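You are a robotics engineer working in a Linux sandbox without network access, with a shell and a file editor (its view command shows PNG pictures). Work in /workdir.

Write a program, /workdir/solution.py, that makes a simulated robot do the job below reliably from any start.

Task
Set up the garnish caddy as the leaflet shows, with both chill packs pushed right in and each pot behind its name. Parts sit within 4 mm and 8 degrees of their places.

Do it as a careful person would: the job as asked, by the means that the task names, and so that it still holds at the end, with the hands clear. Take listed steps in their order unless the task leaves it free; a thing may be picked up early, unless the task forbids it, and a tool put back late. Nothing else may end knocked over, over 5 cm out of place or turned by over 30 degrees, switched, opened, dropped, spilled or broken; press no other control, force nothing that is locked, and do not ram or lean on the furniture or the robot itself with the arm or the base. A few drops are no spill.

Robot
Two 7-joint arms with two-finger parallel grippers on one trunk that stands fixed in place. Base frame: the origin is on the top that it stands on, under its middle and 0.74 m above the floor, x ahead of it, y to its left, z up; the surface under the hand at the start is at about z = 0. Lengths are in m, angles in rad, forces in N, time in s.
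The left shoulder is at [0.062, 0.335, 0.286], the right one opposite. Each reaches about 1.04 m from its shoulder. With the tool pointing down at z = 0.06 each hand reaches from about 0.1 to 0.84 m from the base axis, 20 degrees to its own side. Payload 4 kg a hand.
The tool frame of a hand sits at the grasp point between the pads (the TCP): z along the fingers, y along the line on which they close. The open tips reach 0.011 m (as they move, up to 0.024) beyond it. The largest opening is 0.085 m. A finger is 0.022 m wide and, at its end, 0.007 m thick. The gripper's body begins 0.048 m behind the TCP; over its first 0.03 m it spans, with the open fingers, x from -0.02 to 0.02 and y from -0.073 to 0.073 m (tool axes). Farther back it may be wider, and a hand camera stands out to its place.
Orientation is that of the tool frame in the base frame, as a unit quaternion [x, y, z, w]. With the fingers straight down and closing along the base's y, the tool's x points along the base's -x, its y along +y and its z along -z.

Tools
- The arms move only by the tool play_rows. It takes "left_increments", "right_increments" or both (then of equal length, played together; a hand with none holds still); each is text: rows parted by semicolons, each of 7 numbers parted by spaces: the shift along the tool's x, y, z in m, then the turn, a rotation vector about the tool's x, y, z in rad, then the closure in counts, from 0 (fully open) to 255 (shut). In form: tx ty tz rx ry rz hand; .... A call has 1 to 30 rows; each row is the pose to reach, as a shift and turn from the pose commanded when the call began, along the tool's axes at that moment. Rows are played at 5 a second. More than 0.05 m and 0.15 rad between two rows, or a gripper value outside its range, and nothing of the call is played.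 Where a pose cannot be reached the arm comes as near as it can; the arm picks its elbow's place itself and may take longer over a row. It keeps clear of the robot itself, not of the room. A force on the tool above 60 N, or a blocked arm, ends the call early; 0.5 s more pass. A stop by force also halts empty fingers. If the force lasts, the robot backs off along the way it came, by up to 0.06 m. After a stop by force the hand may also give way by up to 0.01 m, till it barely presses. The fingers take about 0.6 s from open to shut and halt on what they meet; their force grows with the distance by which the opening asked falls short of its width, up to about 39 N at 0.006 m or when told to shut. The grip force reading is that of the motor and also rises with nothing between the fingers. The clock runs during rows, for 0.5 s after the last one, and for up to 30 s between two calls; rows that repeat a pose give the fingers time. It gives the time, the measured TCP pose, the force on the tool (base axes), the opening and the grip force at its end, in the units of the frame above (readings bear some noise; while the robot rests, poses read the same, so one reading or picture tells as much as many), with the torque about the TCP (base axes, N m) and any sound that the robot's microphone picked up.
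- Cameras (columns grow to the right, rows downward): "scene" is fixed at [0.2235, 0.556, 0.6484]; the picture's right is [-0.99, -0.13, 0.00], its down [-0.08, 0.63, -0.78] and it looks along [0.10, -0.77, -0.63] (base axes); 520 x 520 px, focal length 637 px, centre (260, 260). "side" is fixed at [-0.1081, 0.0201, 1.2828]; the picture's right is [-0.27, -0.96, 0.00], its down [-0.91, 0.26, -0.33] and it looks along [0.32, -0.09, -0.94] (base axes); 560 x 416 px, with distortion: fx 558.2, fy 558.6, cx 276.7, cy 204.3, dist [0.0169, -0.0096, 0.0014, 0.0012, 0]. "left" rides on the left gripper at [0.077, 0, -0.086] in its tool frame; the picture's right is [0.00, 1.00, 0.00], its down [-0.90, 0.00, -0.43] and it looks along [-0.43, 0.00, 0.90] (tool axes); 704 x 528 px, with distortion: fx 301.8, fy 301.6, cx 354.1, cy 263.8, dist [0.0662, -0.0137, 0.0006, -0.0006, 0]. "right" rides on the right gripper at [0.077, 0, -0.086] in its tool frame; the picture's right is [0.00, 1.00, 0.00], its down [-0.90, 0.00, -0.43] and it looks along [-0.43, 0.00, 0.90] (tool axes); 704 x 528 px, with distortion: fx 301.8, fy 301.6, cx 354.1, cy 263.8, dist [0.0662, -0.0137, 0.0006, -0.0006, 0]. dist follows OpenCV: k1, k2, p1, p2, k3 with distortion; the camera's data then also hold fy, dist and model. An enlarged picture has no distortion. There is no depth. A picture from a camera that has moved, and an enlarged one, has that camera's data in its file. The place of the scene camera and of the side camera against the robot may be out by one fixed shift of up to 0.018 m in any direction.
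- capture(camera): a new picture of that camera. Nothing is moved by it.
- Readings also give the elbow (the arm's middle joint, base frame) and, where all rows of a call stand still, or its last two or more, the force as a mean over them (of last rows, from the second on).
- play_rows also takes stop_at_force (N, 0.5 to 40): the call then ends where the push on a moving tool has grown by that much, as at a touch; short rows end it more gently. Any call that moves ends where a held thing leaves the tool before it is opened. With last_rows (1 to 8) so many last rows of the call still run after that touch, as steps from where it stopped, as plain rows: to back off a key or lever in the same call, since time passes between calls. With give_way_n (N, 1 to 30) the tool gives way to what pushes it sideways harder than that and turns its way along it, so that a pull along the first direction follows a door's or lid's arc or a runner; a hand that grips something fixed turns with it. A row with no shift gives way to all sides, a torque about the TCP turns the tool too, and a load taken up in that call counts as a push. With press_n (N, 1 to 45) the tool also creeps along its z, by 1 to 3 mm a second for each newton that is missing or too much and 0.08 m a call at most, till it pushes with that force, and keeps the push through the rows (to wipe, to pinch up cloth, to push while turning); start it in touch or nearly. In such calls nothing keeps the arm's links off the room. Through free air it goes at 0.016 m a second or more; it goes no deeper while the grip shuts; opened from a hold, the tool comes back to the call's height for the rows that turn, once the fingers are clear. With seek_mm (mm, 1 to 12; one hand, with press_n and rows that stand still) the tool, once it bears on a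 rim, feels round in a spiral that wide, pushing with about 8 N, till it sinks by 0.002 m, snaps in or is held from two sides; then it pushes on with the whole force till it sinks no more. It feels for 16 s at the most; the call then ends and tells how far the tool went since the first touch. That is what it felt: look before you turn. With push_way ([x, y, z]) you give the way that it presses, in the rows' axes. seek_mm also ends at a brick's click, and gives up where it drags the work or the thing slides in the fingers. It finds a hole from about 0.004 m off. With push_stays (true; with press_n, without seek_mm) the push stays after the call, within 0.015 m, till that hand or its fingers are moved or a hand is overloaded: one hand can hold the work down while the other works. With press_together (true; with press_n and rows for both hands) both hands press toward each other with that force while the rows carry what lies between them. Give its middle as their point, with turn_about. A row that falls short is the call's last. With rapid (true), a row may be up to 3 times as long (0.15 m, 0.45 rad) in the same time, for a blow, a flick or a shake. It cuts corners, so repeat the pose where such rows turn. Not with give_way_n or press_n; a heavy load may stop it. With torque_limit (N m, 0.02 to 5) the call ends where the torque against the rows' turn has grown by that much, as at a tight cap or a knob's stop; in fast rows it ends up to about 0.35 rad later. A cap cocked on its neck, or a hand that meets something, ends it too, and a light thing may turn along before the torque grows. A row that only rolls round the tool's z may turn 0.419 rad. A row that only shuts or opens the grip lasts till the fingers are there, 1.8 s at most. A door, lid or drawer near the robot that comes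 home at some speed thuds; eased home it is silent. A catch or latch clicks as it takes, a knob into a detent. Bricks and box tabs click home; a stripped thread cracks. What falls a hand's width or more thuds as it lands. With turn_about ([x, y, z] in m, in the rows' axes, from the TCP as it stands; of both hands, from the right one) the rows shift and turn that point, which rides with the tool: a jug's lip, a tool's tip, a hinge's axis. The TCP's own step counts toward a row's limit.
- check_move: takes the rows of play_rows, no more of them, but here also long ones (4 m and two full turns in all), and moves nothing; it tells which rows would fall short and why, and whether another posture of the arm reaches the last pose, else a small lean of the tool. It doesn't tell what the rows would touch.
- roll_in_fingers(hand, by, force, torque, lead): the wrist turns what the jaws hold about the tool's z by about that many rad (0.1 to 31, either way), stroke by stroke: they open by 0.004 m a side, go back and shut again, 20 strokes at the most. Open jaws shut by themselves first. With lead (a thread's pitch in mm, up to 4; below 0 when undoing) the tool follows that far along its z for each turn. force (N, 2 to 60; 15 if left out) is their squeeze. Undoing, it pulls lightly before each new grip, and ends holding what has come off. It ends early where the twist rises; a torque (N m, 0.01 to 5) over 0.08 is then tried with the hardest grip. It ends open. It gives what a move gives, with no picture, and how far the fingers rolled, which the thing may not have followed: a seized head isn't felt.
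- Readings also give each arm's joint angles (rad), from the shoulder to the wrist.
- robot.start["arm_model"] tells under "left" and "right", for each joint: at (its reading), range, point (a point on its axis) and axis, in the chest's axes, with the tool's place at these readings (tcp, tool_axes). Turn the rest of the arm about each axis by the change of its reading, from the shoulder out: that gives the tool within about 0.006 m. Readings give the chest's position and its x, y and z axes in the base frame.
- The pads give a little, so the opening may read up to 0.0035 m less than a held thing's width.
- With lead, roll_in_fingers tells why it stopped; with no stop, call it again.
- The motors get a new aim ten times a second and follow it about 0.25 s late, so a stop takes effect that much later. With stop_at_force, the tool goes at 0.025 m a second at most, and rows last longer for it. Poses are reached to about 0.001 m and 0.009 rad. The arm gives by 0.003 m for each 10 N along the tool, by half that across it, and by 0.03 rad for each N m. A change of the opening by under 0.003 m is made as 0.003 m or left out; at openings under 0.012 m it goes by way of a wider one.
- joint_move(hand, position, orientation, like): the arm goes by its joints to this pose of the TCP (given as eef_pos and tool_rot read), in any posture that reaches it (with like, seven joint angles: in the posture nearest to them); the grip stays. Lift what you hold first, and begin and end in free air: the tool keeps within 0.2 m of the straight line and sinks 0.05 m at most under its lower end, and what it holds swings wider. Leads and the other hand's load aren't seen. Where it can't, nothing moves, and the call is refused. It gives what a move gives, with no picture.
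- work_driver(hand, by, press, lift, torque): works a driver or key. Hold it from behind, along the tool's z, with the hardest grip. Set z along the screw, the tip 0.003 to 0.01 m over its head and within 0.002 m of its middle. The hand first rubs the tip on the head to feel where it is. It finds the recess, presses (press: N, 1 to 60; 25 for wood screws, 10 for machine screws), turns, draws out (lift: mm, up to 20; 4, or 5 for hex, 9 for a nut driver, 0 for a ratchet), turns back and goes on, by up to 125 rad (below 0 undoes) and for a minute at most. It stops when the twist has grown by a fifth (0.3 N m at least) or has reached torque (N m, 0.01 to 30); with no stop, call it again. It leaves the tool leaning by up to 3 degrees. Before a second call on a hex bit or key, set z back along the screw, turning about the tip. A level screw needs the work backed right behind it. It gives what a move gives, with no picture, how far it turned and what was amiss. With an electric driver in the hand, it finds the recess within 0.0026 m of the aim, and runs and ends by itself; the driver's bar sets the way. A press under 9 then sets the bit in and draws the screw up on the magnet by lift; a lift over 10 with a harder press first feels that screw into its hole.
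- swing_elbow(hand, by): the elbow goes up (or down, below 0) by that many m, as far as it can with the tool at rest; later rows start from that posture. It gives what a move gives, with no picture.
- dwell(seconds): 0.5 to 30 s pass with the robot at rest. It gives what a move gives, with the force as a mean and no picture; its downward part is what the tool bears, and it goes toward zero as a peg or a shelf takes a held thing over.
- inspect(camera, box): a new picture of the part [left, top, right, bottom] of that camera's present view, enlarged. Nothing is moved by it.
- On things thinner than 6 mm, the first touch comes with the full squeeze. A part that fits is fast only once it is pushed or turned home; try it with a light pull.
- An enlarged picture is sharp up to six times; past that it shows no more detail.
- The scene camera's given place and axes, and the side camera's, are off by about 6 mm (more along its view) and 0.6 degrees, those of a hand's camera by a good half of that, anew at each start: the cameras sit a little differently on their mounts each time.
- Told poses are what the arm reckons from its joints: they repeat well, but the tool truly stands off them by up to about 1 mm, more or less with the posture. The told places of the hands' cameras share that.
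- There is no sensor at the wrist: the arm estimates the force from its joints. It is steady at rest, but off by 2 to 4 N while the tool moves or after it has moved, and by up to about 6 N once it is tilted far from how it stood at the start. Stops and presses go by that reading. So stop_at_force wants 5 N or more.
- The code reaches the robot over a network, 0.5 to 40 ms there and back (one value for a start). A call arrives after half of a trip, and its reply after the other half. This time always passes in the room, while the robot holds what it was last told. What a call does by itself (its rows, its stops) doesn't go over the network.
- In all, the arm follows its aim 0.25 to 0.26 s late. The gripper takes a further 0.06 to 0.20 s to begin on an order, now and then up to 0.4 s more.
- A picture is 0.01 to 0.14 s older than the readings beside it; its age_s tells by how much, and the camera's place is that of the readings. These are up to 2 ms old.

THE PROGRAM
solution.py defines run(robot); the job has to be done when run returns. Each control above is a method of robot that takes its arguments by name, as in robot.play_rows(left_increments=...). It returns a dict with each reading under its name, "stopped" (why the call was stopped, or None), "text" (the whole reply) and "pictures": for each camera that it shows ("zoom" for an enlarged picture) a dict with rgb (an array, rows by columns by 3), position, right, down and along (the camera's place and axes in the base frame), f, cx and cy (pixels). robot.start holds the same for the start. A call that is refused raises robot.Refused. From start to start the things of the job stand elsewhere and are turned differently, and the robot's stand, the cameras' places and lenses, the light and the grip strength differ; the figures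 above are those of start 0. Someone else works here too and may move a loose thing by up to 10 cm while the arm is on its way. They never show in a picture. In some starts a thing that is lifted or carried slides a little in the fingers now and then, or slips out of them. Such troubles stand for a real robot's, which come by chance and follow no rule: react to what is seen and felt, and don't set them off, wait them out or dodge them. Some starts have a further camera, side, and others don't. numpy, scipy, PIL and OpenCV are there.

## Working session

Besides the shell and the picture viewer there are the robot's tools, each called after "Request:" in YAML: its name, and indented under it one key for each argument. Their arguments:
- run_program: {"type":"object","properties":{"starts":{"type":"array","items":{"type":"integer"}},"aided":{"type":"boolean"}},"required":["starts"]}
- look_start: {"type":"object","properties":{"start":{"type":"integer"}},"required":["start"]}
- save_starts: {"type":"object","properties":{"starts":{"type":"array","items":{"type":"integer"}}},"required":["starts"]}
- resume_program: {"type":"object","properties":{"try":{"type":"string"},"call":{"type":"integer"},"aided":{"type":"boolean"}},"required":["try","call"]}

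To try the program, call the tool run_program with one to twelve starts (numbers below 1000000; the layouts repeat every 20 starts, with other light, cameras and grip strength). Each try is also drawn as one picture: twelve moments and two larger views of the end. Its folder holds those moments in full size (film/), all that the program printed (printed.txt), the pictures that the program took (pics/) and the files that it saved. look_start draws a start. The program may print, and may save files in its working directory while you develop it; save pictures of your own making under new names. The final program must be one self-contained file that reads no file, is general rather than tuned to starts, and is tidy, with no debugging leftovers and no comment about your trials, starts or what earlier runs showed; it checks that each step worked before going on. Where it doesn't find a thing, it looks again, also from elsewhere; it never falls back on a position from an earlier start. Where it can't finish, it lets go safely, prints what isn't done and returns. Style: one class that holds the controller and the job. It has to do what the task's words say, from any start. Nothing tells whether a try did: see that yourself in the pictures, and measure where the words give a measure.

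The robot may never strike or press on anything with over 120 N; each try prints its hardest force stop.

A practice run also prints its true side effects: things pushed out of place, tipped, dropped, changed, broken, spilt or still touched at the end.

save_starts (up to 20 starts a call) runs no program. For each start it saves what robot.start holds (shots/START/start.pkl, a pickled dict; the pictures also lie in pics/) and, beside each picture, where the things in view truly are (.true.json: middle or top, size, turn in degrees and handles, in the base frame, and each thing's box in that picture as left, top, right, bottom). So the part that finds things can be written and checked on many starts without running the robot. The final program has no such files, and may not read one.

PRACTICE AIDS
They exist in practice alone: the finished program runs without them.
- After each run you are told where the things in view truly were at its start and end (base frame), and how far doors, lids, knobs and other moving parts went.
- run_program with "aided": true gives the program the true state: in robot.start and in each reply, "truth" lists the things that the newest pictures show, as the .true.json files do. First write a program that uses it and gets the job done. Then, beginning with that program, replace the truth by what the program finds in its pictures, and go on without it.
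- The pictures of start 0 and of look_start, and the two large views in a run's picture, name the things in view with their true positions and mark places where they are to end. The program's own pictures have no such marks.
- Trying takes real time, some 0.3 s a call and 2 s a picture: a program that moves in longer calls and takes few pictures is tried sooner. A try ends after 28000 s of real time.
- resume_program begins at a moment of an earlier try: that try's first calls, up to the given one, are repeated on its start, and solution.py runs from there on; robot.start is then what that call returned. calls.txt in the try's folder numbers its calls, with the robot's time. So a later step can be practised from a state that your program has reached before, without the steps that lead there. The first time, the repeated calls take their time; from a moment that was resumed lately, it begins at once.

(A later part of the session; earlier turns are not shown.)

```bash
cd /workdir && wc -l src/*.py && cat mk.sh && cat src/a_head.py | head -420
```

```text
  600 src/a_head.py
  727 src/b_job.py
   84 src/c_dev.py
   59 src/d_drop.py
 1470 total
#!/bin/bash
cd /workdir/src; if [ "$1" = final ]; then cat a_head.py b_job.py > ../solution.py; else cat a_head.py b_job.py c_dev.py $1 > ../solution.py; fi
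python3 -m py_compile ../solution.py && wc -l ../solution.py
"""Set up the garnish caddy as its leaflet shows.

Lengths are in mm and angles in degrees, except where they pass to or from the robot. A pose is
a 4x4 matrix in the base frame. A thing's own frame sits at the middle of its underside; the
caddy's x runs toward its ring and its y toward its back.
"""
import contextlib
import itertools
from types import SimpleNamespace as Record

import cv2
import numpy as np
from numpy.linalg import inv, norm
from scipy.optimize import least_squares
from scipy.spatial.transform import Rotation

HANDS = ('left', 'right')
BOARD_TOP = 12.0
UP = np.array([0.0, 0.0, 1.0])


# ---------------------------------------------------------------- geometry

def frame(x=0.0, y=0.0, z=0.0, yaw=0.0, pitch=0.0, roll=0.0):
    pose = np.eye(4)
    pose[:3, :3] = Rotation.from_euler('ZYX', [yaw, pitch, roll], degrees=True).as_matrix()
    pose[:3, 3] = x, y, z
    return pose


def apply(pose, points):
    return np.asarray(points) @ pose[:3, :3].T + pose[:3, 3]


def shifted(pose, shift):
    pose = pose.copy()
    pose[:3, 3] += shift
    return pose


def turned(pose, turn):
    """The pose turned about its own origin by a rotation vector in base axes."""
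    pose = pose.copy()
    pose[:3, :3] = Rotation.from_rotvec(turn, degrees=True).as_matrix() @ pose[:3, :3]
    return pose


def difference(pose, origin):
    """Shift and rotation vector, in base axes, that take origin to pose."""
    turn = Rotation.from_matrix(pose[:3, :3] @ origin[:3, :3].T).as_rotvec(degrees=True)
    return pose[:3, 3] - origin[:3, 3], turn


def unit(vectors):
    return vectors / np.maximum(norm(vectors, axis=-1, keepdims=True), 1e-9)


def dot(a, b):
    return (a * b).sum(-1)


def wrap(angle):
    return (angle + 180) % 360 - 180


def yaw_of(pose):
    return np.degrees(np.arctan2(pose[1, 0], pose[0, 0]))


def grid(*axes):
    return np.stack(np.meshgrid(*axes, indexing='ij'), -1).reshape(-1, len(axes)).astype(float)


def box(half_x, half_y, bottom, top, x=0.0, y=0.0):
    return [[x - half_x, y - half_y, bottom], [x + half_x, y + half_y, top]]


def walls(half_x, half_y, thick, bottom, top):
    return [wall for side in (-1, 1) for wall in (
        box(half_x, thick / 2, bottom, top, y=side * (half_y - thick / 2)),
        box(thick / 2, half_y, bottom, top, x=side * (half_x - thick / 2)))]


def skin(boxes, spacing=6.0):
    """Points that cover the surfaces of boxes."""
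    points = []
    for low, high in np.asarray(boxes, float):
        full = grid(*(np.linspace(a, b, int((b - a) / spacing) + 2) for a, b in zip(low, high)))
        points.append(full[((full == low) | (full == high)).any(1)])
    return np.vstack(points)


def gap_to(points, pose, boxes):
    """Distance of each point from the nearest of the boxes at pose, below 0 inside one."""
    local = apply(inv(pose), points)[..., None, :]
    excess = np.maximum(boxes[:, 0] - local, local - boxes[:, 1])
    return (norm(np.maximum(excess, 0), axis=-1) + np.minimum(excess.max(-1), 0)).min(-1)


def shaded(points, eye, pose, boxes):
    """Which points the boxes at pose hide from the eye."""
    back = inv(pose)
    local = apply(back, points)
    ray = unit(apply(back, eye) - local)[:, None] + 1e-9
    near = (boxes[:, 0] + 0.3 - local[:, None]) / ray
    far = (boxes[:, 1] - 0.3 - local[:, None]) / ray
    enter, leave = np.minimum(near, far).max(-1), np.maximum(near, far).min(-1)
    return (leave > np.maximum(enter, 1.0)).any(1)


# ---------------------------------------------------------------- the arms and grippers

DOWN = np.diag([-1.0, 1.0, -1.0, 1.0])


def tip_reach(opening):
    """How far the fingertips stand beyond the TCP."""
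    return 24 - 57.15 + np.sqrt(57.15 ** 2 - (opening / 2 - 5.8) ** 2)


def finger_boxes(opening):
    tip, inner = tip_reach(opening), opening / 2
    boxes = [box(20, 73, -78, -48)]
    for side in (-1, 1):
        boxes += [box(11, 3.7, tip - 38, tip, y=side * (inner + 3.7)),
                  box(11, 5, tip - 24, tip - 8, y=side * (inner + 7)),
                  box(13.5, 7.5, tip - 70, tip - 24, y=side * (inner + 8.5)),
                  box(15, 9, tip - 72, tip - 43, y=side * (inner + 22))]
    return np.array(boxes)


WRIST_BOXES = np.array([box(45, 60, -220, -78), box(30, 45, -130, -72, x=70)], float)


def hand_skin(opening):
    return np.vstack([skin(finger_boxes(opening), 5), skin(WRIST_BOXES, 20)])


def grip(width, tip_height, yaw=0.0, y=0.0, play=0.3):
    """How a thing is taken: its width between the pads, the tool's pose in its frame, and how far
    it may be turned in the pads, which square up what has flat sides."""
    return {'width': width, 'play': play,
            'grip': frame(0, y, tip_height + tip_reach(width), yaw) @ DOWN}


def pose_from(position, axes):
    pose = np.eye(4)
    pose[:3, :3] = Rotation.from_matrix(axes).as_matrix()
    pose[:3, 3] = np.asarray(position) * 1000
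    return pose


def arm_from(start, hand):
    model = start['arm_model'][hand]
    chest = pose_from(start['chest position'], np.transpose(start['chest axes']))
    points = apply(chest, np.array(model['point']) * 1000)
    return Record(at=np.array(model['at']), limits=np.array(model['range']), points=points,
                  axes=unit(np.array(model['axis']) @ chest[:3, :3].T), shoulder=points[1],
                  tool=chest @ pose_from(model['tcp'], np.transpose(model['tool_axes'])),
                  side=1 if hand == 'right' else -1)


def arm_at(arm, joints):
    """The tool's pose at these joint angles (rad), and the joints' places and axes."""
    moved, points, axes = np.eye(4), [], []
    for point, axis, angle in zip(arm.points, arm.axes, joints - arm.at):
        points.append(apply(moved, point))
        axes.append(moved[:3, :3] @ axis)
        link = np.eye(4)
        link[:3, :3] = cv2.Rodrigues(axis * angle)[0]
        link[:3, 3] = point - link[:3, :3] @ point
        moved = moved @ link
    return moved @ arm.tool, np.array(points), np.array(axes)


def wrist_from_shoulder(arm, tool):
    return apply(tool, [0, 0, -310]) - arm.shoulder


def heading(arm, tool):
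    x, y, _ = wrist_from_shoulder(arm, tool)
    return np.degrees(np.arctan2(y, x))


def posture(arm, tool):
    """Joint angles (rad) that reach a pose with the elbow straight up, where it stays clear of
    the room; None if there are none with a margin."""
    if not 252 < norm(wrist_from_shoulder(arm, tool)) < 722:
        return None
    way = heading(arm, tool)
    roll = wrap(180 + arm.side * (yaw_of(tool @ DOWN) - way))
    joints = np.radians([arm.side * way, 17, 0, 97, 0, 63, roll])
    free = [0, 1, 3, 4, 5, 6]
    for _ in range(30):
        pose, points, axes = arm_at(arm, joints)
        shift, turn = difference(tool, pose)
        error = np.r_[shift / 1000, np.radians(turn)]
        if np.abs(error).max() < 1e-3:
            joints[6] = np.radians(wrap(np.degrees(joints[6])))
            inside = (joints > arm.limits[:, 0] + 0.03) & (joints < arm.limits[:, 1] - 0.03)
            return joints if inside.all() and abs(joints[6]) < 2.75 else None
        slopes = np.c_[np.cross(axes, pose[:3, 3] - points) / 1000, axes][free].T
        change = slopes.T @ np.linalg.solve(slopes @ slopes.T + 1e-5 * np.eye(6), error)
        joints[free] += change * min(1, 0.4 / np.abs(change).max())
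    return None


# ---------------------------------------------------------------- what the things look like
# An edge sample holds six vectors: its place; the edge's direction; the normals of the two faces
# that meet there; the mix of R, G and B that drops by about 1 across it; and three traits: that
# it shows whenever its first face does (else only in the outline), the radius by which it is
# rounded off, and that it mirrors things and so may be any change of colour.

def rounded(half_x, half_y, radius=0.0, x=0.0, y=0.0, steps=4):
    """Corners of a rounded rectangle, counter-clockwise."""
    corners = []
    for quarter, (sx, sy) in enumerate([(1, 1), (-1, 1), (-1, -1), (1, -1)]):
        for angle in np.radians(90 * quarter + np.linspace(0, 90, steps + 1)):
            corners.append([x + sx * (half_x - radius) + radius * np.cos(angle),
                            y + sy * (half_y - radius) + radius * np.sin(angle)])
    corners = np.array(corners)
    return corners[norm(corners - np.roll(corners, 1, 0), axis=1) > 1e-6]


def circle(radius, x=0.0):
    return rounded(radius, radius, radius, x, steps=8)


def edge(start, end, first, second, mix, spacing, traits=(0, 0, 0), least=1):
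    start, end = np.asarray(start, float), np.asarray(end, float)
    count = max(least, round(norm(end - start) / spacing))
    return [[start + (k + 0.5) / count * (end - start), unit(end - start), first, second, mix,
             traits] for k in range(count)]


def sides_of(corners, height):
    corners = np.c_[corners, np.full(len(corners), height)]
    ends = np.roll(corners, -1, 0)
    return zip(corners, ends, unit(np.cross(ends - corners, UP)))


def outline(corners, bottom, top, mix, spacing=3.0, bevels=(0, 0)):
    """Edges of an upright prism, with the radii of those on top and, if given, underneath."""
    sides, rise, samples = list(sides_of(corners, top)), UP * (top - bottom), []
    for (start, end, out), (_, _, before) in zip(sides, sides[-1:] + sides):
        samples += edge(start - rise, start, before, out, mix, spacing)
        for drop, normal, bevel in zip((0, rise), (UP, -UP), bevels):
            samples += edge(start - drop, end - drop, normal, out, mix, spacing, (0, bevel, 0))
    return samples


def face(corners, height, mix, spacing=3.0, least=1, hole=False):
    """Edges of a level face that is brighter than what is seen around it."""
    return [sample for start, end, out in sides_of(corners, height) for sample in
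            edge(start, end, UP, -out if hole else out, mix, spacing, (1, 0, 0), least)]


def shape(edges, boxes, tint, patch, **more):
    """tint: ranges of hue, saturation and value; patch: middle and radius of what is so tinted;
    turns: those that leave the thing looking the same; rests: the ways it can lie."""
    boxes = np.array(boxes, float)
    low, high = boxes[:, 0].min(0), boxes[:, 1].max(0)
    return Record(**{'edges': np.array(edges, float), 'boxes': boxes, 'skin': skin(boxes),
                     'middle': (low + high) / 2, 'half': (high - low) / 2,
                     'radius': norm(high - low) / 2, 'tint': tint,
                     'patch': patch, 'opaque': True, 'turns': [frame()], 'rests': [frame()],
                     **more})


METAL = np.array([0.0, 0.2, 0.8]) / 90
DARK = np.array([0.0, -0.5, -0.5]) / 50
SLOTS = (-53.6, 0.0, 53.6)
CELLS = (-80.4, -26.8, 26.8, 80.4)
BAYS = (-54.5, 54.5)
RING = 140.0
LINER_TOP = 55.5


def caddy_shape():
    edges = outline(rounded(113.7, 33.5), 6, 50, DARK, 6, [0])
    ends = [-109.7] + [slot + side * 2.1 for slot in SLOTS for side in (-1, 1)] + [109.7]
    for side in (-1, 1):
        strips = [rounded((b - a) / 2, 1.73, 0, (a + b) / 2, side * 27.32)
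                  for a, b in zip(ends[::2], ends[1::2])]
        for strip in strips + [rounded(1.9, 24.5, 0, side * 107.75)]:
            edges += face(strip, LINER_TOP, METAL, 5, least=2)
    edges += face(circle(19, RING), 24, METAL) + face(circle(16.4, RING), 24, METAL, hole=True)
    boxes = ([box(113.7, 33.5, 0, 28), box(18, 18, 0, 23, RING)]
             + walls(113.7, 33.5, 4.1, 28, 50) + walls(109.7, 29.05, 3.5, 28, LINER_TOP))
    return shape(edges, boxes, ((-40, 40), (0.12, 0.7), (15, 95)), (0, 0, 35, 90))


def pack_shape():
    mix = np.array([-1.0, 0.0, 1.0]) / 110
    edges = outline(rounded(49.5, 31, 6, y=12), 0, 16, mix, 3, (1.2, 1.2))
    edges = [sample for sample in edges if abs(sample[0][0]) > 13 or sample[0][1] > 0]
    edges += [sample for sample in outline(rounded(12, 12, y=-31), 0, 16, mix, 2, (1.2, 1.2))
              if sample[0][1] < -20]
    return shape(edges, [box(49.5, 31, 0, 16, y=12), box(12, 12, 0, 16, y=-31)],
                 ((195, 235), (0.35, 1), (70, 400)), (0, 9, 12, 40),
                 **grip(24, 2, yaw=-90, y=-35))


def pot_shape(mix, *tint):
    return shape(outline(rounded(24, 24, 4.5), 0, 50, mix, 3, (0.8, 1.5)),
                 [box(24, 24, 0, 50)], tint, (0, 0, 25, 27),
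                 turns=[frame(yaw=a) for a in (0, 90, 180, 270)], **grip(48, 32))


def cup_shape():
    mix = np.array([1.0, 0.0, -1.0]) / 65
    edges = [sample for sample in outline(circle(14.75), 0, 46, mix, 3, (0, 0.6))
             if sample[0][2] < 46]
    edges += face(circle(14.9), 46, mix)
    edges += face(circle(13.6), 46, np.array([0.4, 0.6, 0.0]) / 70, hole=True)
    return shape(edges, [box(14.7, 14.7, 0, 68)], ((2, 28), (0.5, 1), (35, 260)), (0, 0, 23, 18),
                 turns=[frame(yaw=a) for a in range(0, 360, 15)], **grip(29.3, 22))


def divider_shape():
    """Between the fingers its top mirrors the dark hand, and little but its corners shows."""
    corners, mix = [], np.ones(3) / 55
    for side in (-1, 1):
        out, y = np.array([0, side, 0]), side * 28.85
        corners += edge([-0.6, y, 44], [0.6, y, 44], out, UP, -METAL, 0.2, (1, 0, 0))
        corners += edge([-0.9, y, 44], [0.9, y, 44], UP, out, mix, 0.3, (0, 0.4, 1))
        corners += edge([-0.6, y, 0], [0.6, y, 0], out, -UP, mix, 0.25, (1, 0.7, 1))
        for x in (-1.3, 1.3):
            corners += edge([x, y, 20], [x, y, 44], out, [np.sign(x), 0, 0], mix, 8, (1, 0, 1))
    divider = shape(face(rounded(1.3, 29), 44, METAL, 2, least=3), [box(1.3, 29, 0, 44)],
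                    ((-40, 320), (0, 0.3), (110, 400)), (0, 0, 22, 24),
                    turns=[frame(), frame(yaw=180)], **grip(2.6, 24, yaw=90))
    divider.in_hand = Record(**{**vars(divider), 'edges': np.array(corners, float)})
    return divider


def hood_shape():
    edges = face(rounded(113.5, 33), 38, np.array([-0.2, 0.8, 0.2]) / 25, 4)
    edges += outline(circle(10.6), 38, 58, np.array([0.7, 0.3, -1.0]) / 90, 5, [0])
    return shape(edges, [box(113.5, 33, 0, 38), box(10.5, 10.5, 38, 59)],
                 ((25, 58), (0.5, 1), (50, 400)), (0, 0, 55, 11), opaque=False,
                 turns=[frame(), frame(yaw=180)], **grip(22, 42, yaw=90, play=4))


def block_shape():
    return shape(outline(rounded(40, 50), 0, 20, np.array([1.0, 0.0, -1.0]) / 70),
                 [box(40, 50, 0, 20)], ((18, 45), (0.25, 0.62), (80, 260)), (0, 0, 15, 45),
                 turns=[frame(), frame(yaw=180)])


def board_shape():
    return shape(face(rounded(290, 160), 0, np.array([-1.0, 0.0, 1.0]) / 70, 10),
                 [box(290, 160, -BOARD_TOP, 0)], ((-40, 320), (0, 0.2), (50, 140)), (0, 0, 0, 200))


def in_hand(shape):
    return getattr(shape, 'in_hand', shape)


SHAPES = {
    'caddy': caddy_shape(), 'chill pack': pack_shape(), 'divider': divider_shape(),
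    'cherry pot': pot_shape(np.array([1.0, -1.0, 0.0]) / 90, (-20, 6), (0.42, 1), (45, 300)),
    'olive pot': pot_shape(np.array([-0.6, 1.0, -0.4]) / 50, (60, 150), (0.35, 1), (35, 260)),
    'lemon pot': pot_shape(np.array([0.3, 0.7, -1.0]) / 130, (38, 62), (0.45, 1), (100, 400)),
    'onion pot': pot_shape(np.array([0.2, 0.3, 0.5]) / 70, (-40, 320), (0, 0.25), (130, 400)),
    'pick cup': cup_shape(), 'hood': hood_shape(), 'block': block_shape(), 'board': board_shape()}


# ---------------------------------------------------------------- pictures
# A view holds a picture, balanced so that the board reads (100, 100, 100), with its camera.

ON_TOP = np.array([20, 20, 0.4, 0.03, 0.03, 20])
IN_SLOT = np.array([0.6, 10, 0.4, 0.03, 0.03, 0.6])
FREE = np.array([20, 20, 10, 1, 1, 10])
FIXED = np.full(6, 0.01)


def project(view, points):
    """Pixel places of points; far outside the picture where the camera can't see them."""
    local = apply(inv(view.camera), points)
    depth = np.maximum(local[..., 2], 1e-3)
    x, y = local[..., 0] / depth, local[..., 1] / depth
    square = x * x + y * y
    k1, k2, p1, p2 = view.dist[:4]
    gain = 1 + k1 * square + k2 * square ** 2
    pixels = np.stack([x * gain + 2 * p1 * x * y + p2 * (square + 2 * x * x),
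                       y * gain + 2 * p2 * x * y + p1 * (square + 2 * y * y)], -1)
    return np.where(square[..., None] < 2.6, pixels * view.focus + view.centre, -1e3)


def colours(view, points):
    """Colours seen at points, NaN outside the picture."""
    pixels = project(view, points).astype(np.float32)
    if not pixels.size:
        return np.zeros(pixels.shape[:-1] + (3,), np.float32)
    rows = pixels.reshape(-1, pixels.shape[-2], 2)
    found = cv2.remap(view.rgb, rows, None, cv2.INTER_LINEAR, borderValue=(np.nan,) * 3)
    return found.reshape(pixels.shape[:-1] + (3,))


def tinted(rgb, tint):
    hsv = cv2.cvtColor(np.nan_to_num(rgb).reshape(1, -1, 3), cv2.COLOR_RGB2HSV).reshape(rgb.shape)
    hsv[..., 0] = (hsv[..., 0] + 40) % 360 - 40
    low, high = np.array(tint).T
    return ((hsv >= low) & (hsv <= high)).all(-1)


def in_sight(view, points, blockers):
    """Which points are in the picture and behind none of the blockers (pose, boxes)."""
    pixels = project(view, points)
    seen = ((pixels > 2) & (pixels < np.array(view.rgb.shape[1::-1]) - 3)).all(-1)
    for pose, boxes in [(view.tool, finger_boxes(view.opening))] + blockers:
        seen[seen] = ~shaded(points[seen], view.camera[:3, 3], pose, boxes)
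    return seen


def edges_seen(view, shape, pose, blockers):
    """Places, outward directions and colour mixes of the edge samples that should show, and
    their share of those that face the camera."""
    points = apply(pose, shape.edges[:, 0])
```

```bash
cd /workdir && sed -n 420,600p src/a_head.py
```

```text
    points = apply(pose, shape.edges[:, 0])
    along, first, second = (shape.edges[:, k] @ pose[:3, :3].T for k in (1, 2, 3))
    always, bevel, mirror = shape.edges[:, 5].T[..., None]
    ray = unit(view.camera[:3, 3] - points)
    facing = np.where(always[:, 0], dot(first, ray) > 0.15,
                      (dot(first, ray) > 0) != (dot(second, ray) > 0))
    facing &= norm(np.cross(along, ray), axis=1) > 0.25
    outward = unit(np.cross(along, ray))
    outward *= np.sign(dot(outward, second + first * (1 - always)))[:, None]
    points += bevel * (outward - first - second)
    seen = facing.copy()
    own = [(pose, shape.boxes)] if shape is SHAPES['caddy'] else []
    seen[facing] = in_sight(view, points[facing], blockers + own)
    mixes = np.c_[shape.edges[:, 4], mirror]
    return points[seen], outward[seen], mixes[seen], seen.sum() / max(facing.sum(), 1)


def contrast(change, mixes):
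    """How strongly changes of colour, from outside to inside, speak for edges."""
    weighted = np.nan_to_num(change) * mixes[..., :3]
    return np.where(mixes[..., 3], np.abs(weighted).sum(-1), weighted.sum(-1))


def match(view, points, outward, mixes, reach):
    """For each edge sample: how far out the edge is seen, its strength, and a pixel's size."""
    pixel = norm(points - view.camera[:3, 3], axis=1) / view.focus[0]
    step = np.maximum(reach / 10, 0.55 * pixel)
    places = np.arange(-15, 16)
    line = points[:, None] + (step[:, None] * places)[..., None] * outward[:, None]
    taps = np.arange(-4, 5)
    kernel = -taps * np.exp(-0.5 * (taps / 1.4) ** 2)
    windows = np.lib.stride_tricks.sliding_window_view(colours(view, line), len(taps), axis=1)
    drop = contrast(windows @ kernel / kernel[:4].sum(), mixes[:, None])
    before, here, after = drop[:, :-2], drop[:, 1:-1], drop[:, 2:]
    offsets = step[:, None] * places[5:-5]
    nearness = np.exp(-(offsets / np.maximum(reach, 2 * pixel)[:, None]) ** 2)
    merit = np.sqrt(np.clip(here, 0, 1.5)) * nearness * ((here >= before) & (here > after))
    best = np.arange(len(points)), merit.argmax(1)
    bend = np.minimum(before[best] - 2 * here[best] + after[best], -1e-6)
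    between = np.clip(0.5 * (before[best] - after[best]) / bend, -1, 1)
    return offsets[best] + between * step, here[best] * (merit[best] > 0), pixel


def fit(views, shape, pose, blockers, spread, reach=6.0, axes=np.eye(3), prior=None):
    """Fit a pose to the edges in views. spread is how far it may be expected to shift along and
    turn about the axes. Gives the pose, the share of the edges in sight that were found
    (support), and the share that was in sight."""
    prior = pose if prior is None else prior
    stiffness = np.diag(1 / np.square(spread))
    reaches = [max(reach * 0.7 ** k, 0.9) for k in range(int(np.log(reach / 0.9) / 0.357) + 4)]
    for reach in reaches:
        slopes, offsets, weights, found, shares = [], [], [], [], []
        middle = apply(pose, shape.middle)
        for view in views:
            points, outward, mixes, share = edges_seen(view, shape, pose, blockers)
            offset, strength, pixel = match(view, points, outward, mixes, reach)
            slopes.append(np.c_[outward @ axes,
                                np.radians(np.cross(points - middle, outward)) @ axes])
            offsets.append(offset)
            weights.append(np.clip((strength - 0.08) / 0.25, 0, 1) / (0.25 + pixel ** 2))
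            found.append((strength > 0.15) & (np.abs(offset) < 0.5 + 0.9 * pixel))
            shares.append(share)
        slopes, offsets, weights, found = map(np.concatenate, (slopes, offsets, weights, found))
        if len(found) < 8:
            return Record(pose=prior, support=0.0, share=0.0)
        away = np.r_[(middle - apply(prior, shape.middle)) @ axes,
                     difference(pose, prior)[1] @ axes]
        change = np.zeros(6)
        for scale in reach * np.array([0.6, 0.3, 0.2]):
            trust = weights / (1 + ((offsets - slopes @ change) / scale) ** 2) / max(reach, 1)
            change = np.linalg.solve(slopes.T @ (slopes * trust[:, None]) + stiffness,
                                     slopes.T @ (trust * offsets) - stiffness @ away)
        pose = turned(pose, axes @ change[3:])
        pose = shifted(pose, middle + axes @ change[:3] - apply(pose, shape.middle))
    return Record(pose=pose, support=found.mean(), share=max(shares))


def scan(view, shape, poses, shifts, blockers, width):
    """Try all the poses with all the shifts; gives (score, pose) for each pose, best first."""
    results = []
    for pose in poses:
        points, outward, mixes, _ = edges_seen(view, shape, pose, blockers)
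        every = slice(None, None, len(points) // 70 + 1)
        points, outward, mixes = points[every] + shifts[:, None], outward[every], mixes[every]
        if len(outward) >= 8:
            inside, outside = (colours(view, points + side * width * outward) for side in (-1, 1))
            score = np.clip(contrast(inside - outside, mixes), -0.2, 0.6).mean(1)
            results.append((score.max(), shifted(pose, shifts[score.argmax()])))
    return sorted(results, key=lambda result: -result[0])


def slid_pose(views, shape, pose, blockers):
    """Fit a held thing, which is still at pose unless it has sunk or swung between the pads."""
    tool = views[0].tool
    pivot, axes = tool @ frame(z=tip_reach(shape.width) - 8), tool[:3, :3]
    best, starts = fit(views, shape, pose, blockers, FIXED, 0.9), [pose]
    if best.support < 0.8:
        swung = [pivot @ frame(yaw=yaw, pitch=pitch) @ inv(pivot) @ pose
                 for pitch in range(-30, 31, 3)
                 for yaw in (range(-12, 13, 2) if shape.play > 1 else [0])]
        for poses, across in ([pose], [0]), (swung, [0]), (swung, np.arange(-8, 9, 2)):
            shifts = grid(across, np.arange(2.4 * shape.half.min() + 16)) @ [axes[:, 0], -UP]
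            starts += [start for _, start in scan(views[0], shape, poses, shifts, blockers, 1.2)[:2]]
    merit, spread = best.support + 0.08, np.array([1, 0.5, 5, 0.3, 8, shape.play])
    for start in starts:
        found = fit(views, shape, start, blockers, spread, 2, axes)
        shift, turn = difference(found.pose @ inv(pose) @ pivot, pivot)
        doubt = 0.02 * (norm(shift[:2]) + max(0, shift[2])) + 0.003 * norm(shift) + 0.01 * norm(turn)
        if found.support - doubt > merit:
            best, merit = found, found.support - doubt
    return best


def patches(view, shape, height, region, blockers, count=4):
    """Places at a height, within region (pose, half sizes), where the shape's tint shows."""
    pose, (half_x, half_y) = region
    xs, ys = np.arange(-half_x, half_x, 3), np.arange(-half_y, half_y, 3)
    points = apply(pose, grid(xs, ys, [0]))
    points[:, 2] = height
    mask = tinted(colours(view, points.reshape(len(xs), len(ys), 3)), shape.tint).ravel()
    mask[mask] = in_sight(view, points[mask], blockers)
    mask = mask.reshape(len(xs), len(ys)).astype(np.float32)
    sigma = shape.patch[3] / 3
    blob = (cv2.GaussianBlur(mask, (0, 0), 0.6 * sigma, borderType=cv2.BORDER_CONSTANT)
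            - 0.6 * cv2.GaussianBlur(mask, (0, 0), 1.4 * sigma, borderType=cv2.BORDER_CONSTANT))
    peaks = np.flatnonzero((blob == cv2.dilate(blob, np.ones((9, 9)))) & (blob > 0.1))
    return points[sorted(peaks, key=lambda k: -blob.flat[k])[:count]]


def tint_share(view, shape, pose, blockers):
    """How much of the thing's patch shows its tint."""
    radius = min(shape.patch[3], 30) * 0.6
    points = apply(pose, grid(*[np.linspace(-radius, radius, 7)] * 2, [0]) + shape.patch[:3])
    points = points[in_sight(view, points, blockers)]
    return tinted(colours(view, points), shape.tint).mean() if len(points) else 0.0


def search(view, shape, region, blockers, level=BOARD_TOP):
    """All likely poses of a shape that rests at a level, best first."""
    stride = min(15.0, np.degrees(7 / shape.radius))
    reach = min(0.5 * shape.patch[3], 30)
    shifts = grid(*[np.arange(-reach, reach + 1, 3)] * 2, [0])
    results = []
    for index, rest in enumerate(shape.rests):
        patch = apply(rest, shape.patch[:3])
        yaws = np.arange(0, 360 / (1 if index else len(shape.turns)), stride)
        for place in patches(view, shape, level + patch[2], region, blockers):
            poses = [frame(*place, yaw) @ shifted(rest, -patch) for yaw in yaws]
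            for _, pose in scan(view, shape, poses, shifts, blockers, 2.5)[:2]:
                found = fit([view], shape, pose, blockers, ON_TOP, 5)
                found.merit = (found.support * min(1, found.share / 0.6)
                               * min(1, tint_share(view, shape, found.pose, blockers) / 0.4))
                found.level, found.holder = poses[0][2, 3], None
                results.append(found)
    return sorted(results, key=lambda found: -found.merit)


def lens_of(shot):
    return {'focus': np.array([shot['f'], shot.get('fy', shot['f'])]),
            'centre': np.array([shot['cx'], shot['cy']]) - 0.5,
            'dist': shot.get('dist', np.zeros(5))}


def solve_mount(sightings):
    """The correction to a hand camera's told place that makes all its sightings of the caddy
    (told camera pose, caddy pose seen from it) agree; also the caddy's pose and the misfits."""
    corners = grid([-100, 100], [-27, 27], [LINER_TOP])
    seen = [(told, apply(inv(told) @ pose, corners)) for told, pose in sightings]

    def misfit(x):
        mount, caddy = frame(*x[:6]), apply(frame(x[6], x[7], BOARD_TOP, x[8]), corners)
        return np.ravel([apply(told @ mount, local) - caddy for told, local in seen])

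    first = sightings[0][1]
    best = least_squares(lambda x: np.r_[misfit(x), x[:3] / 20, x[3:6] / 2],
                         np.r_[np.zeros(6), first[:2, 3], yaw_of(first)], loss='soft_l1')
    x = best.x
    worst = np.abs(misfit(x)).reshape(len(seen), -1).max(1)
    return frame(*x[:6]), frame(x[6], x[7], BOARD_TOP, x[8]), worst
```

```bash
cd /workdir && sed -n 1,380p src/b_job.py
```

```text
# ---------------------------------------------------------------- the job

POTS = ('cherry pot', 'olive pot', 'lemon pot', 'onion pot')
SWATCHES = unit(np.array([[170, 45, 45], [60, 130, 60], [210, 180, 40], [190, 185, 180]], float))
PARKS = {'left': frame(400, 360, 330, 90) @ DOWN, 'right': frame(500, -360, 350, -90) @ DOWN}
LEAFLET = frame(0, 172, -BOARD_TOP, roll=-36), np.array([box(215, 4, 0, 330)], float)
BLOCK_SLOTS = [frame(0, y, 5, 90) for y in (-35, 0, 35)]
LANE = np.array([box(53, 37, 0, 70, y=-70), box(32, 16, 0, 70, y=-118)], float)
BAY_FLOOR, PACK_HOME, PACK_AT_MOUTH, PACK_STAGED = 6.0, -14.0, -76.5, -83.5
TRAVEL_HEIGHT, SWING_HEIGHT = 165.0, 205.0
TOUCH = 7.0
NUDGES = [(0, 0), (0, 0.6), (0, -0.6), (0, 1.2), (0, -1.2), (0.8, 0), (-0.8, 0), (1.6, 0), (-1.6, 0)]


class CaddyJob:
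    """Finds the things with the hand cameras and works with one hand at a time.

    Whatever goes wrong in a step raises RuntimeError; the step is then begun again from a new
    look at the board."""

    def __init__(self, robot):
        self.robot, self.now = robot, robot.start
        self.arms = {hand: arm_from(robot.start, hand) for hand in HANDS}
        self.closure = dict.fromkeys(HANDS, 0)
        self.cameras = {}
        for self.hand in HANDS[::-1]:
            shot = robot.start['pictures'][self.hand]
            told = pose_from(shot['position'], np.c_[shot['right'], shot['down'], shot['along']])
            self.cameras[self.hand] = Record(place=inv(self.tool()) @ told, calibrated=False,
                                             size=np.array(shot['rgb'].shape[1::-1]), white=None,
                                             **lens_of(shot))
        self.held = None
        kinds = ['caddy', 'block', *POTS, *['chill pack'] * 2, 'pick cup', 'hood', *['divider'] * 3]
        self.things = [Record(kind=kind, shape=SHAPES[kind], pose=None, level=BOARD_TOP, lost=True,
                              holder=None, seat=None) for kind in kinds]
        self.caddy, self.block = self.things[:2]
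        self.board = frame(340, -80, BOARD_TOP, -90)
        self.seats = (
            [self.seat('chill pack', frame(x, PACK_HOME, BAY_FLOOR), 0) for x in BAYS[::-1]]
            + [self.seat('divider', frame(x, 0, 28), 28) for x in SLOTS[::-1]]
            + [self.seat(kind, None, 44) for kind in POTS]
            + [self.seat('pick cup', frame(RING, 0, 6), 18), self.seat('hood', frame(z=50.3), 22)])

    @staticmethod
    def seat(kind, place, depth):
        """A place in the caddy's frame, with the depth of the close fit that leads to it."""
        return Record(kind=kind, place=place, depth=depth, thing=None, tries=0)

    # ------------------------------------------------------------ moving

    def tool(self):
        turn = Rotation.from_quat(self.now[self.hand + '_tool_rot'])
        return pose_from(self.now[self.hand + '_eef_pos'], turn.as_matrix())

    def opening(self):
        return self.now[self.hand + '_width'] * 1000

    def play(self, poses, **options):
        """Play tool poses as one call; tells whether a touch ended it."""
        back, rows = inv(self.tool()), []
        for pose in poses:
            shift, turn = difference(back @ pose, np.eye(4))
            numbers = ' '.join(f'{value:.5f}' for value in np.r_[shift / 1000, np.radians(turn)])
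            rows.append(f'{numbers} {self.closure[self.hand]}')
        self.now = self.robot.play_rows(**{self.hand + '_increments': '; '.join(rows)}, **options)
        stopped = self.now['stopped'] or ''
        if self.held:
            thing = self.held.thing
            thing.pose = self.tool() @ self.held.grip
            if 'left the tool' in stopped or self.opening() < 0.55 * thing.shape.width:
                self.held, thing.lost = None, True
                raise RuntimeError(f'the {thing.kind} slipped out of the fingers')
        if stopped and 'as much as was asked' not in stopped:
            raise RuntimeError(stopped)
        if not stopped and norm(difference(poses[-1], self.tool())[0]) > 8:
            raise RuntimeError('the arm fell short')
        return bool(stopped)

    def path(self, start, end, pace, roll=None):
        """Poses at most pace apart; the wrist turns the way in which it has room."""
        arm = self.arms[self.hand]
        quaternion = Rotation.from_matrix(end[:3, :3] @ start[:3, :3].T).as_quat()
        spin = wrap(2 * np.degrees(np.arctan2(quaternion[2], quaternion[3])))
        if abs(spin) > 15 and (joints := posture(arm, end)) is not None:
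            roll = self.now[self.hand + '_joint angles'][6] if roll is None else roll
            wanted = (arm.side * np.degrees(joints[6] - roll)
                      + wrap(heading(arm, end) - heading(arm, start)))
            spin += 360 * round((wanted - spin) / 360)
        shift, lean = difference(end, turned(start, spin * UP))
        count = max(1, int(np.ceil(max(norm(shift) / pace, (abs(spin) + norm(lean)) / 7))))
        return [shifted(turned(turned(start, part * spin * UP), part * lean), part * shift)
                for part in np.arange(1, count + 1) / count]

    def glide(self, end, pace=40.0, rest=0, **options):
        poses = self.path(self.tool(), end, pace)
        for chunk in np.array_split(np.array(poses + [end] * rest), (len(poses) - 1) // 24 + 1):
            if self.play(chunk, **options):
                return True
        return False

    def feel(self, end, pace=2.0):
        """Go toward a pose; tells whether something was touched on the way."""
        return self.glide(end, pace, stop_at_force=TOUCH)

    def settle(self, end):
        """Take up what is left between the tool and a pose close by."""
        for _ in range(3):
            shift, turn = difference(end, self.tool())
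            if norm(shift) < 0.25 and norm(turn) < 0.2:
                break
            self.glide(end, 5, rest=1)

    def rise(self, height=TRAVEL_HEIGHT):
        tool = self.tool()
        if (lift := height - tool[2, 3]) > 3:
            gentle = self.path(tool, shifted(tool, UP * min(lift, 24)), 8)
            self.play(gentle + self.path(gentle[-1], shifted(tool, UP * lift), 30) + [
                shifted(tool, UP * lift)] * 2)

    def travel(self, end):
        """Move the empty hand over everything; by the joints where rows would let the elbow
        wander, or have done so."""
        joints = posture(self.arms[self.hand], self.high(end))
        if joints is not None:
            change = np.abs(joints - self.now[self.hand + '_joint angles'])
            if change[0] + 1.5 * change[2] > 0.55 or change[6] > 1.2:
                self.rise(SWING_HEIGHT)
                with contextlib.suppress(self.robot.Refused):
                    self.swing_to(self.high(end))
        self.rise(TRAVEL_HEIGHT - 10)
        shift, turn = difference(end, self.tool())
        if norm(shift) > 1.5 or norm(turn) > 1:
            self.glide(end, rest=2)

    @staticmethod
    def high(tool):
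        return shifted(tool, UP * max(0, SWING_HEIGHT - tool[2, 3]))

    def swing_to(self, tool):
        self.now = self.robot.joint_move(
            hand=self.hand, position=(tool[:3, 3] / 1000).tolist(),
            orientation=Rotation.from_matrix(tool[:3, :3]).as_quat().tolist(),
            like=posture(self.arms[self.hand], tool).tolist())

    def set_opening(self, opening):
        self.closure[self.hand] = int(np.clip((85.3 - opening) / 0.335, 0, 255))

    def work_fingers(self, opening):
        self.set_opening(opening)
        self.play([self.tool()] * 3)

    def take_hand(self, hand):
        """Park the hand at work and go on with this one."""
        if hand != self.hand:
            self.travel(PARKS[self.hand])
            self.hand = hand
        if not self.cameras[hand].calibrated:
            self.calibrate()

    # ------------------------------------------------------------ looking

    def blockers(self, but=None):
        return [(thing.pose, thing.shape.boxes) for thing in self.things
                if thing is not but and not thing.lost and thing.shape.opaque]

    def picture(self, around=None):
        """A view from the hand at work, enlarged around some points if they are given."""
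        eye, tool = self.cameras[self.hand], self.tool()
        eye.camera = tool @ eye.place
        if around is None:
            shot = self.robot.capture(camera=self.hand)['pictures'][self.hand]
        else:
            pixels = np.clip(project(eye, around), 0, eye.size)
            low, high = pixels.min(0), pixels.max(0)
            half = np.clip((high - low) / 2 + 14, eye.size / 14, eye.size / 2)
            middle = np.clip((low + high) / 2, half, eye.size - half)
            window = [int(value) for value in np.r_[middle - half, middle + half]]
            shot = self.robot.inspect(camera=self.hand, box=window)['pictures']['zoom']
        view = Record(rgb=cv2.GaussianBlur(shot['rgb'].astype(np.float32), (0, 0), 0.6),
                      camera=eye.camera, tool=tool, opening=self.opening(), **lens_of(shot))
        if around is None or eye.white is None:
            eye.white = self.board_colour(view, eye.white)
        view.rgb *= 100 / eye.white
        return view

    def board_colour(self, view, before):
        spots = apply(self.board, grid(np.arange(-275, 276, 10), np.arange(-145, 146, 10), [0]))
        things = [(thing.pose, thing.shape.boxes) for thing in self.things if not thing.lost]
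        greys = colours(view, spots[in_sight(view, spots, things)])
        if len(greys) > 40:
            greys = greys[tinted(greys, ((-40, 320), (0, 0.35), (40, 200)))]
        if len(greys) > 40:
            return np.median(greys, axis=0)
        return np.median(view.rgb, axis=(0, 1)) if before is None else before

    def relocate(self, thing, pose):
        """Note a thing's new pose; what it holds goes with it."""
        for other in self.things:
            if other.holder is thing:
                other.pose = pose @ inv(thing.pose) @ other.pose
        if thing is self.block and thing.pose is None:
            for divider, slot in zip(self.things[-3:], BLOCK_SLOTS):
                divider.pose, divider.level = pose @ slot, BOARD_TOP + slot[2, 3]
                divider.holder, divider.lost = thing, False
        thing.pose, thing.lost = pose, False

    def refit(self, thing, views, reach=5.0, shape=None):
        """Fit a thing that rests about where it was."""
        prior = shifted(thing.pose, UP * (thing.level - thing.pose[2, 3]))
        spread = IN_SLOT if thing.holder is self.block else np.minimum(ON_TOP, reach / 2)
        return fit(views, shape or thing.shape, thing.pose, self.blockers(thing), spread, reach,
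                   prior[:3, :3], prior)

    def is_taken(self, thing, pose):
        """Whether another thing is known to be where this one seems to be."""
        middle = apply(pose, [thing.shape.middle])
        return any(gap_to(middle, other.pose, other.shape.boxes)[0] < 1 for other in self.things
                   if other is not thing and not other.lost)

    def candidates(self, thing, view):
        blockers = self.blockers(thing)
        if thing.kind != 'divider':
            return search(view, thing.shape, (self.board, (300, 170)), blockers)
        results = []
        for slot in [] if self.block.lost else BLOCK_SLOTS:
            pose = self.block.pose @ slot
            shifts = grid([-1, 0, 1], np.arange(-14, 15, 2), [0]) @ pose[:3, :3].T
            for _, pose in scan(view, thing.shape, [pose], shifts, blockers, 1.4):
                found = fit([view], thing.shape, pose, blockers, IN_SLOT, 3, pose[:3, :3])
                found.merit, found.holder = found.support * min(1, found.share / 0.6), self.block
                found.level = BOARD_TOP + slot[2, 3]
                results.append(found)
        return sorted(results, key=lambda found: -found.merit)

    def update(self, thing, view):
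        """Follow a thing in a view, or find it anew; tells whether it was seen."""
        expected, needed = False, 0.6
        if not thing.lost:
            found = self.refit(thing, [view])
            expected = found.share > 0.55
            if expected and found.support > 0.85:
                self.relocate(thing, found.pose)
                return True
            needed = max(0.65, found.support + 0.18) if expected else 0.8
        for other in self.candidates(thing, view):
            if other.merit >= needed and not self.is_taken(thing, other.pose):
                self.relocate(thing, other.pose)
                thing.level, thing.holder = other.level, other.holder
                return True
        if expected and found.support > 0.55:
            self.relocate(thing, found.pose)
            return True
        if expected and tint_share(view, thing.shape, thing.pose, self.blockers(thing)) < 0.3:
            thing.lost = True
        return False

    def look(self, wanted=None):
        """Take a picture and note where the loose things are. A divider in its block shows well
        only from over it, and is left to go with the block unless it is wanted."""
        view = self.picture()
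        view.seen = [thing for thing in self.things
                     if (thing is wanted or thing.lost or not thing.holder)
                     and self.update(thing, view)]
        return view

    def viewpoint(self, origin, x, y, z, yaws):
        """Move to look from over a place, with the first of the yaws that the arm can take."""
        for yaw in yaws:
            tool = origin @ frame(x, y, z, yaw) @ DOWN
            joints = posture(self.arms[self.hand], tool)
            if joints is not None and joints[1] > 0.05:
                self.travel(tool)
                return True
        return False

    def survey(self):
        """Look over the board, from more and more places while something is missing."""
        for x, y, z, yaws in [(0, -30, 290, [90]), (-130, 0, 200, [90, -90]),
                              (130, 0, 200, [90, -90]), (0, 20, 290, [-90]),
                              (-160, -40, 200, [180, -90]), (160, -40, 200, [0, -90])]:
            self.set_opening(85.3)
            if self.viewpoint(self.board, x, y, z, yaws):
                self.look()
                if not any(thing.lost for thing in self.things):
                    return

    def find_board(self):
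        """Find the caddy, and the board under it, before the camera's place is known well."""
        shape = self.caddy.shape
        for x, y, yaw in [(0, -30, 90), (0, 20, -90), (-120, -30, 90), (120, -30, 90)]:
            if not self.viewpoint(self.board, x, y, 290, [yaw]):
                continue
            view = self.picture()
            rough = search(view, shape, (self.board, (260, 170)), [])[:4]
            fits = [fit([view], shape, found.pose @ frame(yaw=turn), [], FREE, 5)
                    for found in rough for turn in (0, 180)]
            best = max(fits, key=lambda found: found.support * found.share, default=None)
            if best and best.support > 0.65:
                self.relocate(self.caddy, best.pose)
                poses = [frame(*best.pose[:3, 3], turn) for turn in range(-120, -59, 3)]
                shifts = grid(*[np.arange(-120, 121, 6)] * 2, [0])
                board = scan(view, SHAPES['board'], poses, shifts, [], 6)[0][1]
                board = fit([view], SHAPES['board'], board, [], ON_TOP, 10).pose
                self.board = frame(*board[:2, 3], BOARD_TOP, yaw_of(board))
                return
        raise RuntimeError('the caddy is not to be seen')

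    def calibrate(self):
        """Find how this hand's camera really sits, from views of the caddy all round."""
        self.set_opening(85.3)
        if self.caddy.lost:
            self.find_board()
        shape, sightings = self.caddy.shape, []
        stands = [(0, -20, 270, 90), (-50, 0, 150, 90), (0, 0, 180, 180), (50, 0, 150, 270),
                  (0, 0, 180, 0)]
        pose, shifts = self.caddy.pose, grid(*[np.arange(-20, 21, 2)] * 2, [0])
        for x, y, z, yaw in stands:
            if not self.viewpoint(self.caddy.pose, x, y, z, [yaw]):
                continue
            view = self.picture(apply(pose, shape.edges[:, 0]))
            blockers = self.blockers(self.caddy)
            for _, rough in scan(view, shape, [pose], shifts, blockers, 2):
                found = fit([view], shape, rough, blockers, FREE, 5)
                if found.support > 0.65:
                    pose = found.pose
                    sightings.append((view.camera, pose))
        if len(sightings) >= 4:
            mount, pose, misfits = solve_mount(sightings)
            if misfits.max() < 2:
                eye = self.cameras[self.hand]
                eye.place, eye.calibrated = eye.place @ mount, True
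                self.relocate(self.caddy, pose)
                return
        self.caddy.lost = True
        raise RuntimeError('the views of the caddy do not agree')

    def read_names(self):
        """Give each pot the cell behind its name, told by the colour beside the name."""
        dots = [-2, 0, 2]
        spots = grid(np.array(CELLS) - 18.7, [-33.6], [38])[:, None] + grid(dots, [0], dots)
        for y, z in [(-60, 150), (-85, 150), (-45, 180)]:
            if not self.viewpoint(self.caddy.pose, 0, y, z, [90]):
                continue
            self.look()
            points = apply(self.caddy.pose, spots)
            view = self.picture(points.reshape(-1, 3))
            seen = unit(np.median(colours(view, points), axis=1))
            orders = list(itertools.permutations(range(4)))
            errors = [norm(seen[list(order)] - SWATCHES, axis=1).max() for order in orders]
            if min(errors) < 0.2:
                for seat in self.seats:
                    if seat.kind in POTS:
                        cell = orders[np.argmin(errors)][POTS.index(seat.kind)]
                        seat.place = frame(CELLS[cell], 0, 28)
                return
        raise RuntimeError('the names cannot be read')

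    # ------------------------------------------------------------ planning

    def obstacles(self, but):
        return [thing for thing in self.things if thing is not but and not thing.lost]

    def room(self, hand, tool, thing, points):
        """The least gap between a hand at a pose and everything but the thing that it handles."""
        points = apply(tool, points)
        parked = PARKS[HANDS[1 - HANDS.index(hand)]]
        gaps = [gap_to(points, self.board @ LEAFLET[0], LEAFLET[1]).min() - 10,
                gap_to(points, parked, np.array([box(110, 110, -400, 30)], float)).min(),
                10 * (points[:, 2].min() - BOARD_TOP)]
        for other in self.obstacles(thing):
            close = norm(points - apply(other.pose, other.shape.middle), axis=1)
            if (close := close < other.shape.radius + 15).any():
                gaps.append(gap_to(points[close], other.pose, other.shape.boxes).min())
        return min(gaps)

    @staticmethod
    def over(tool):
        return shifted(tool, UP * max(TRAVEL_HEIGHT - tool[2, 3], 80))

    def holds(self, hand, thing, pose, spare):
```

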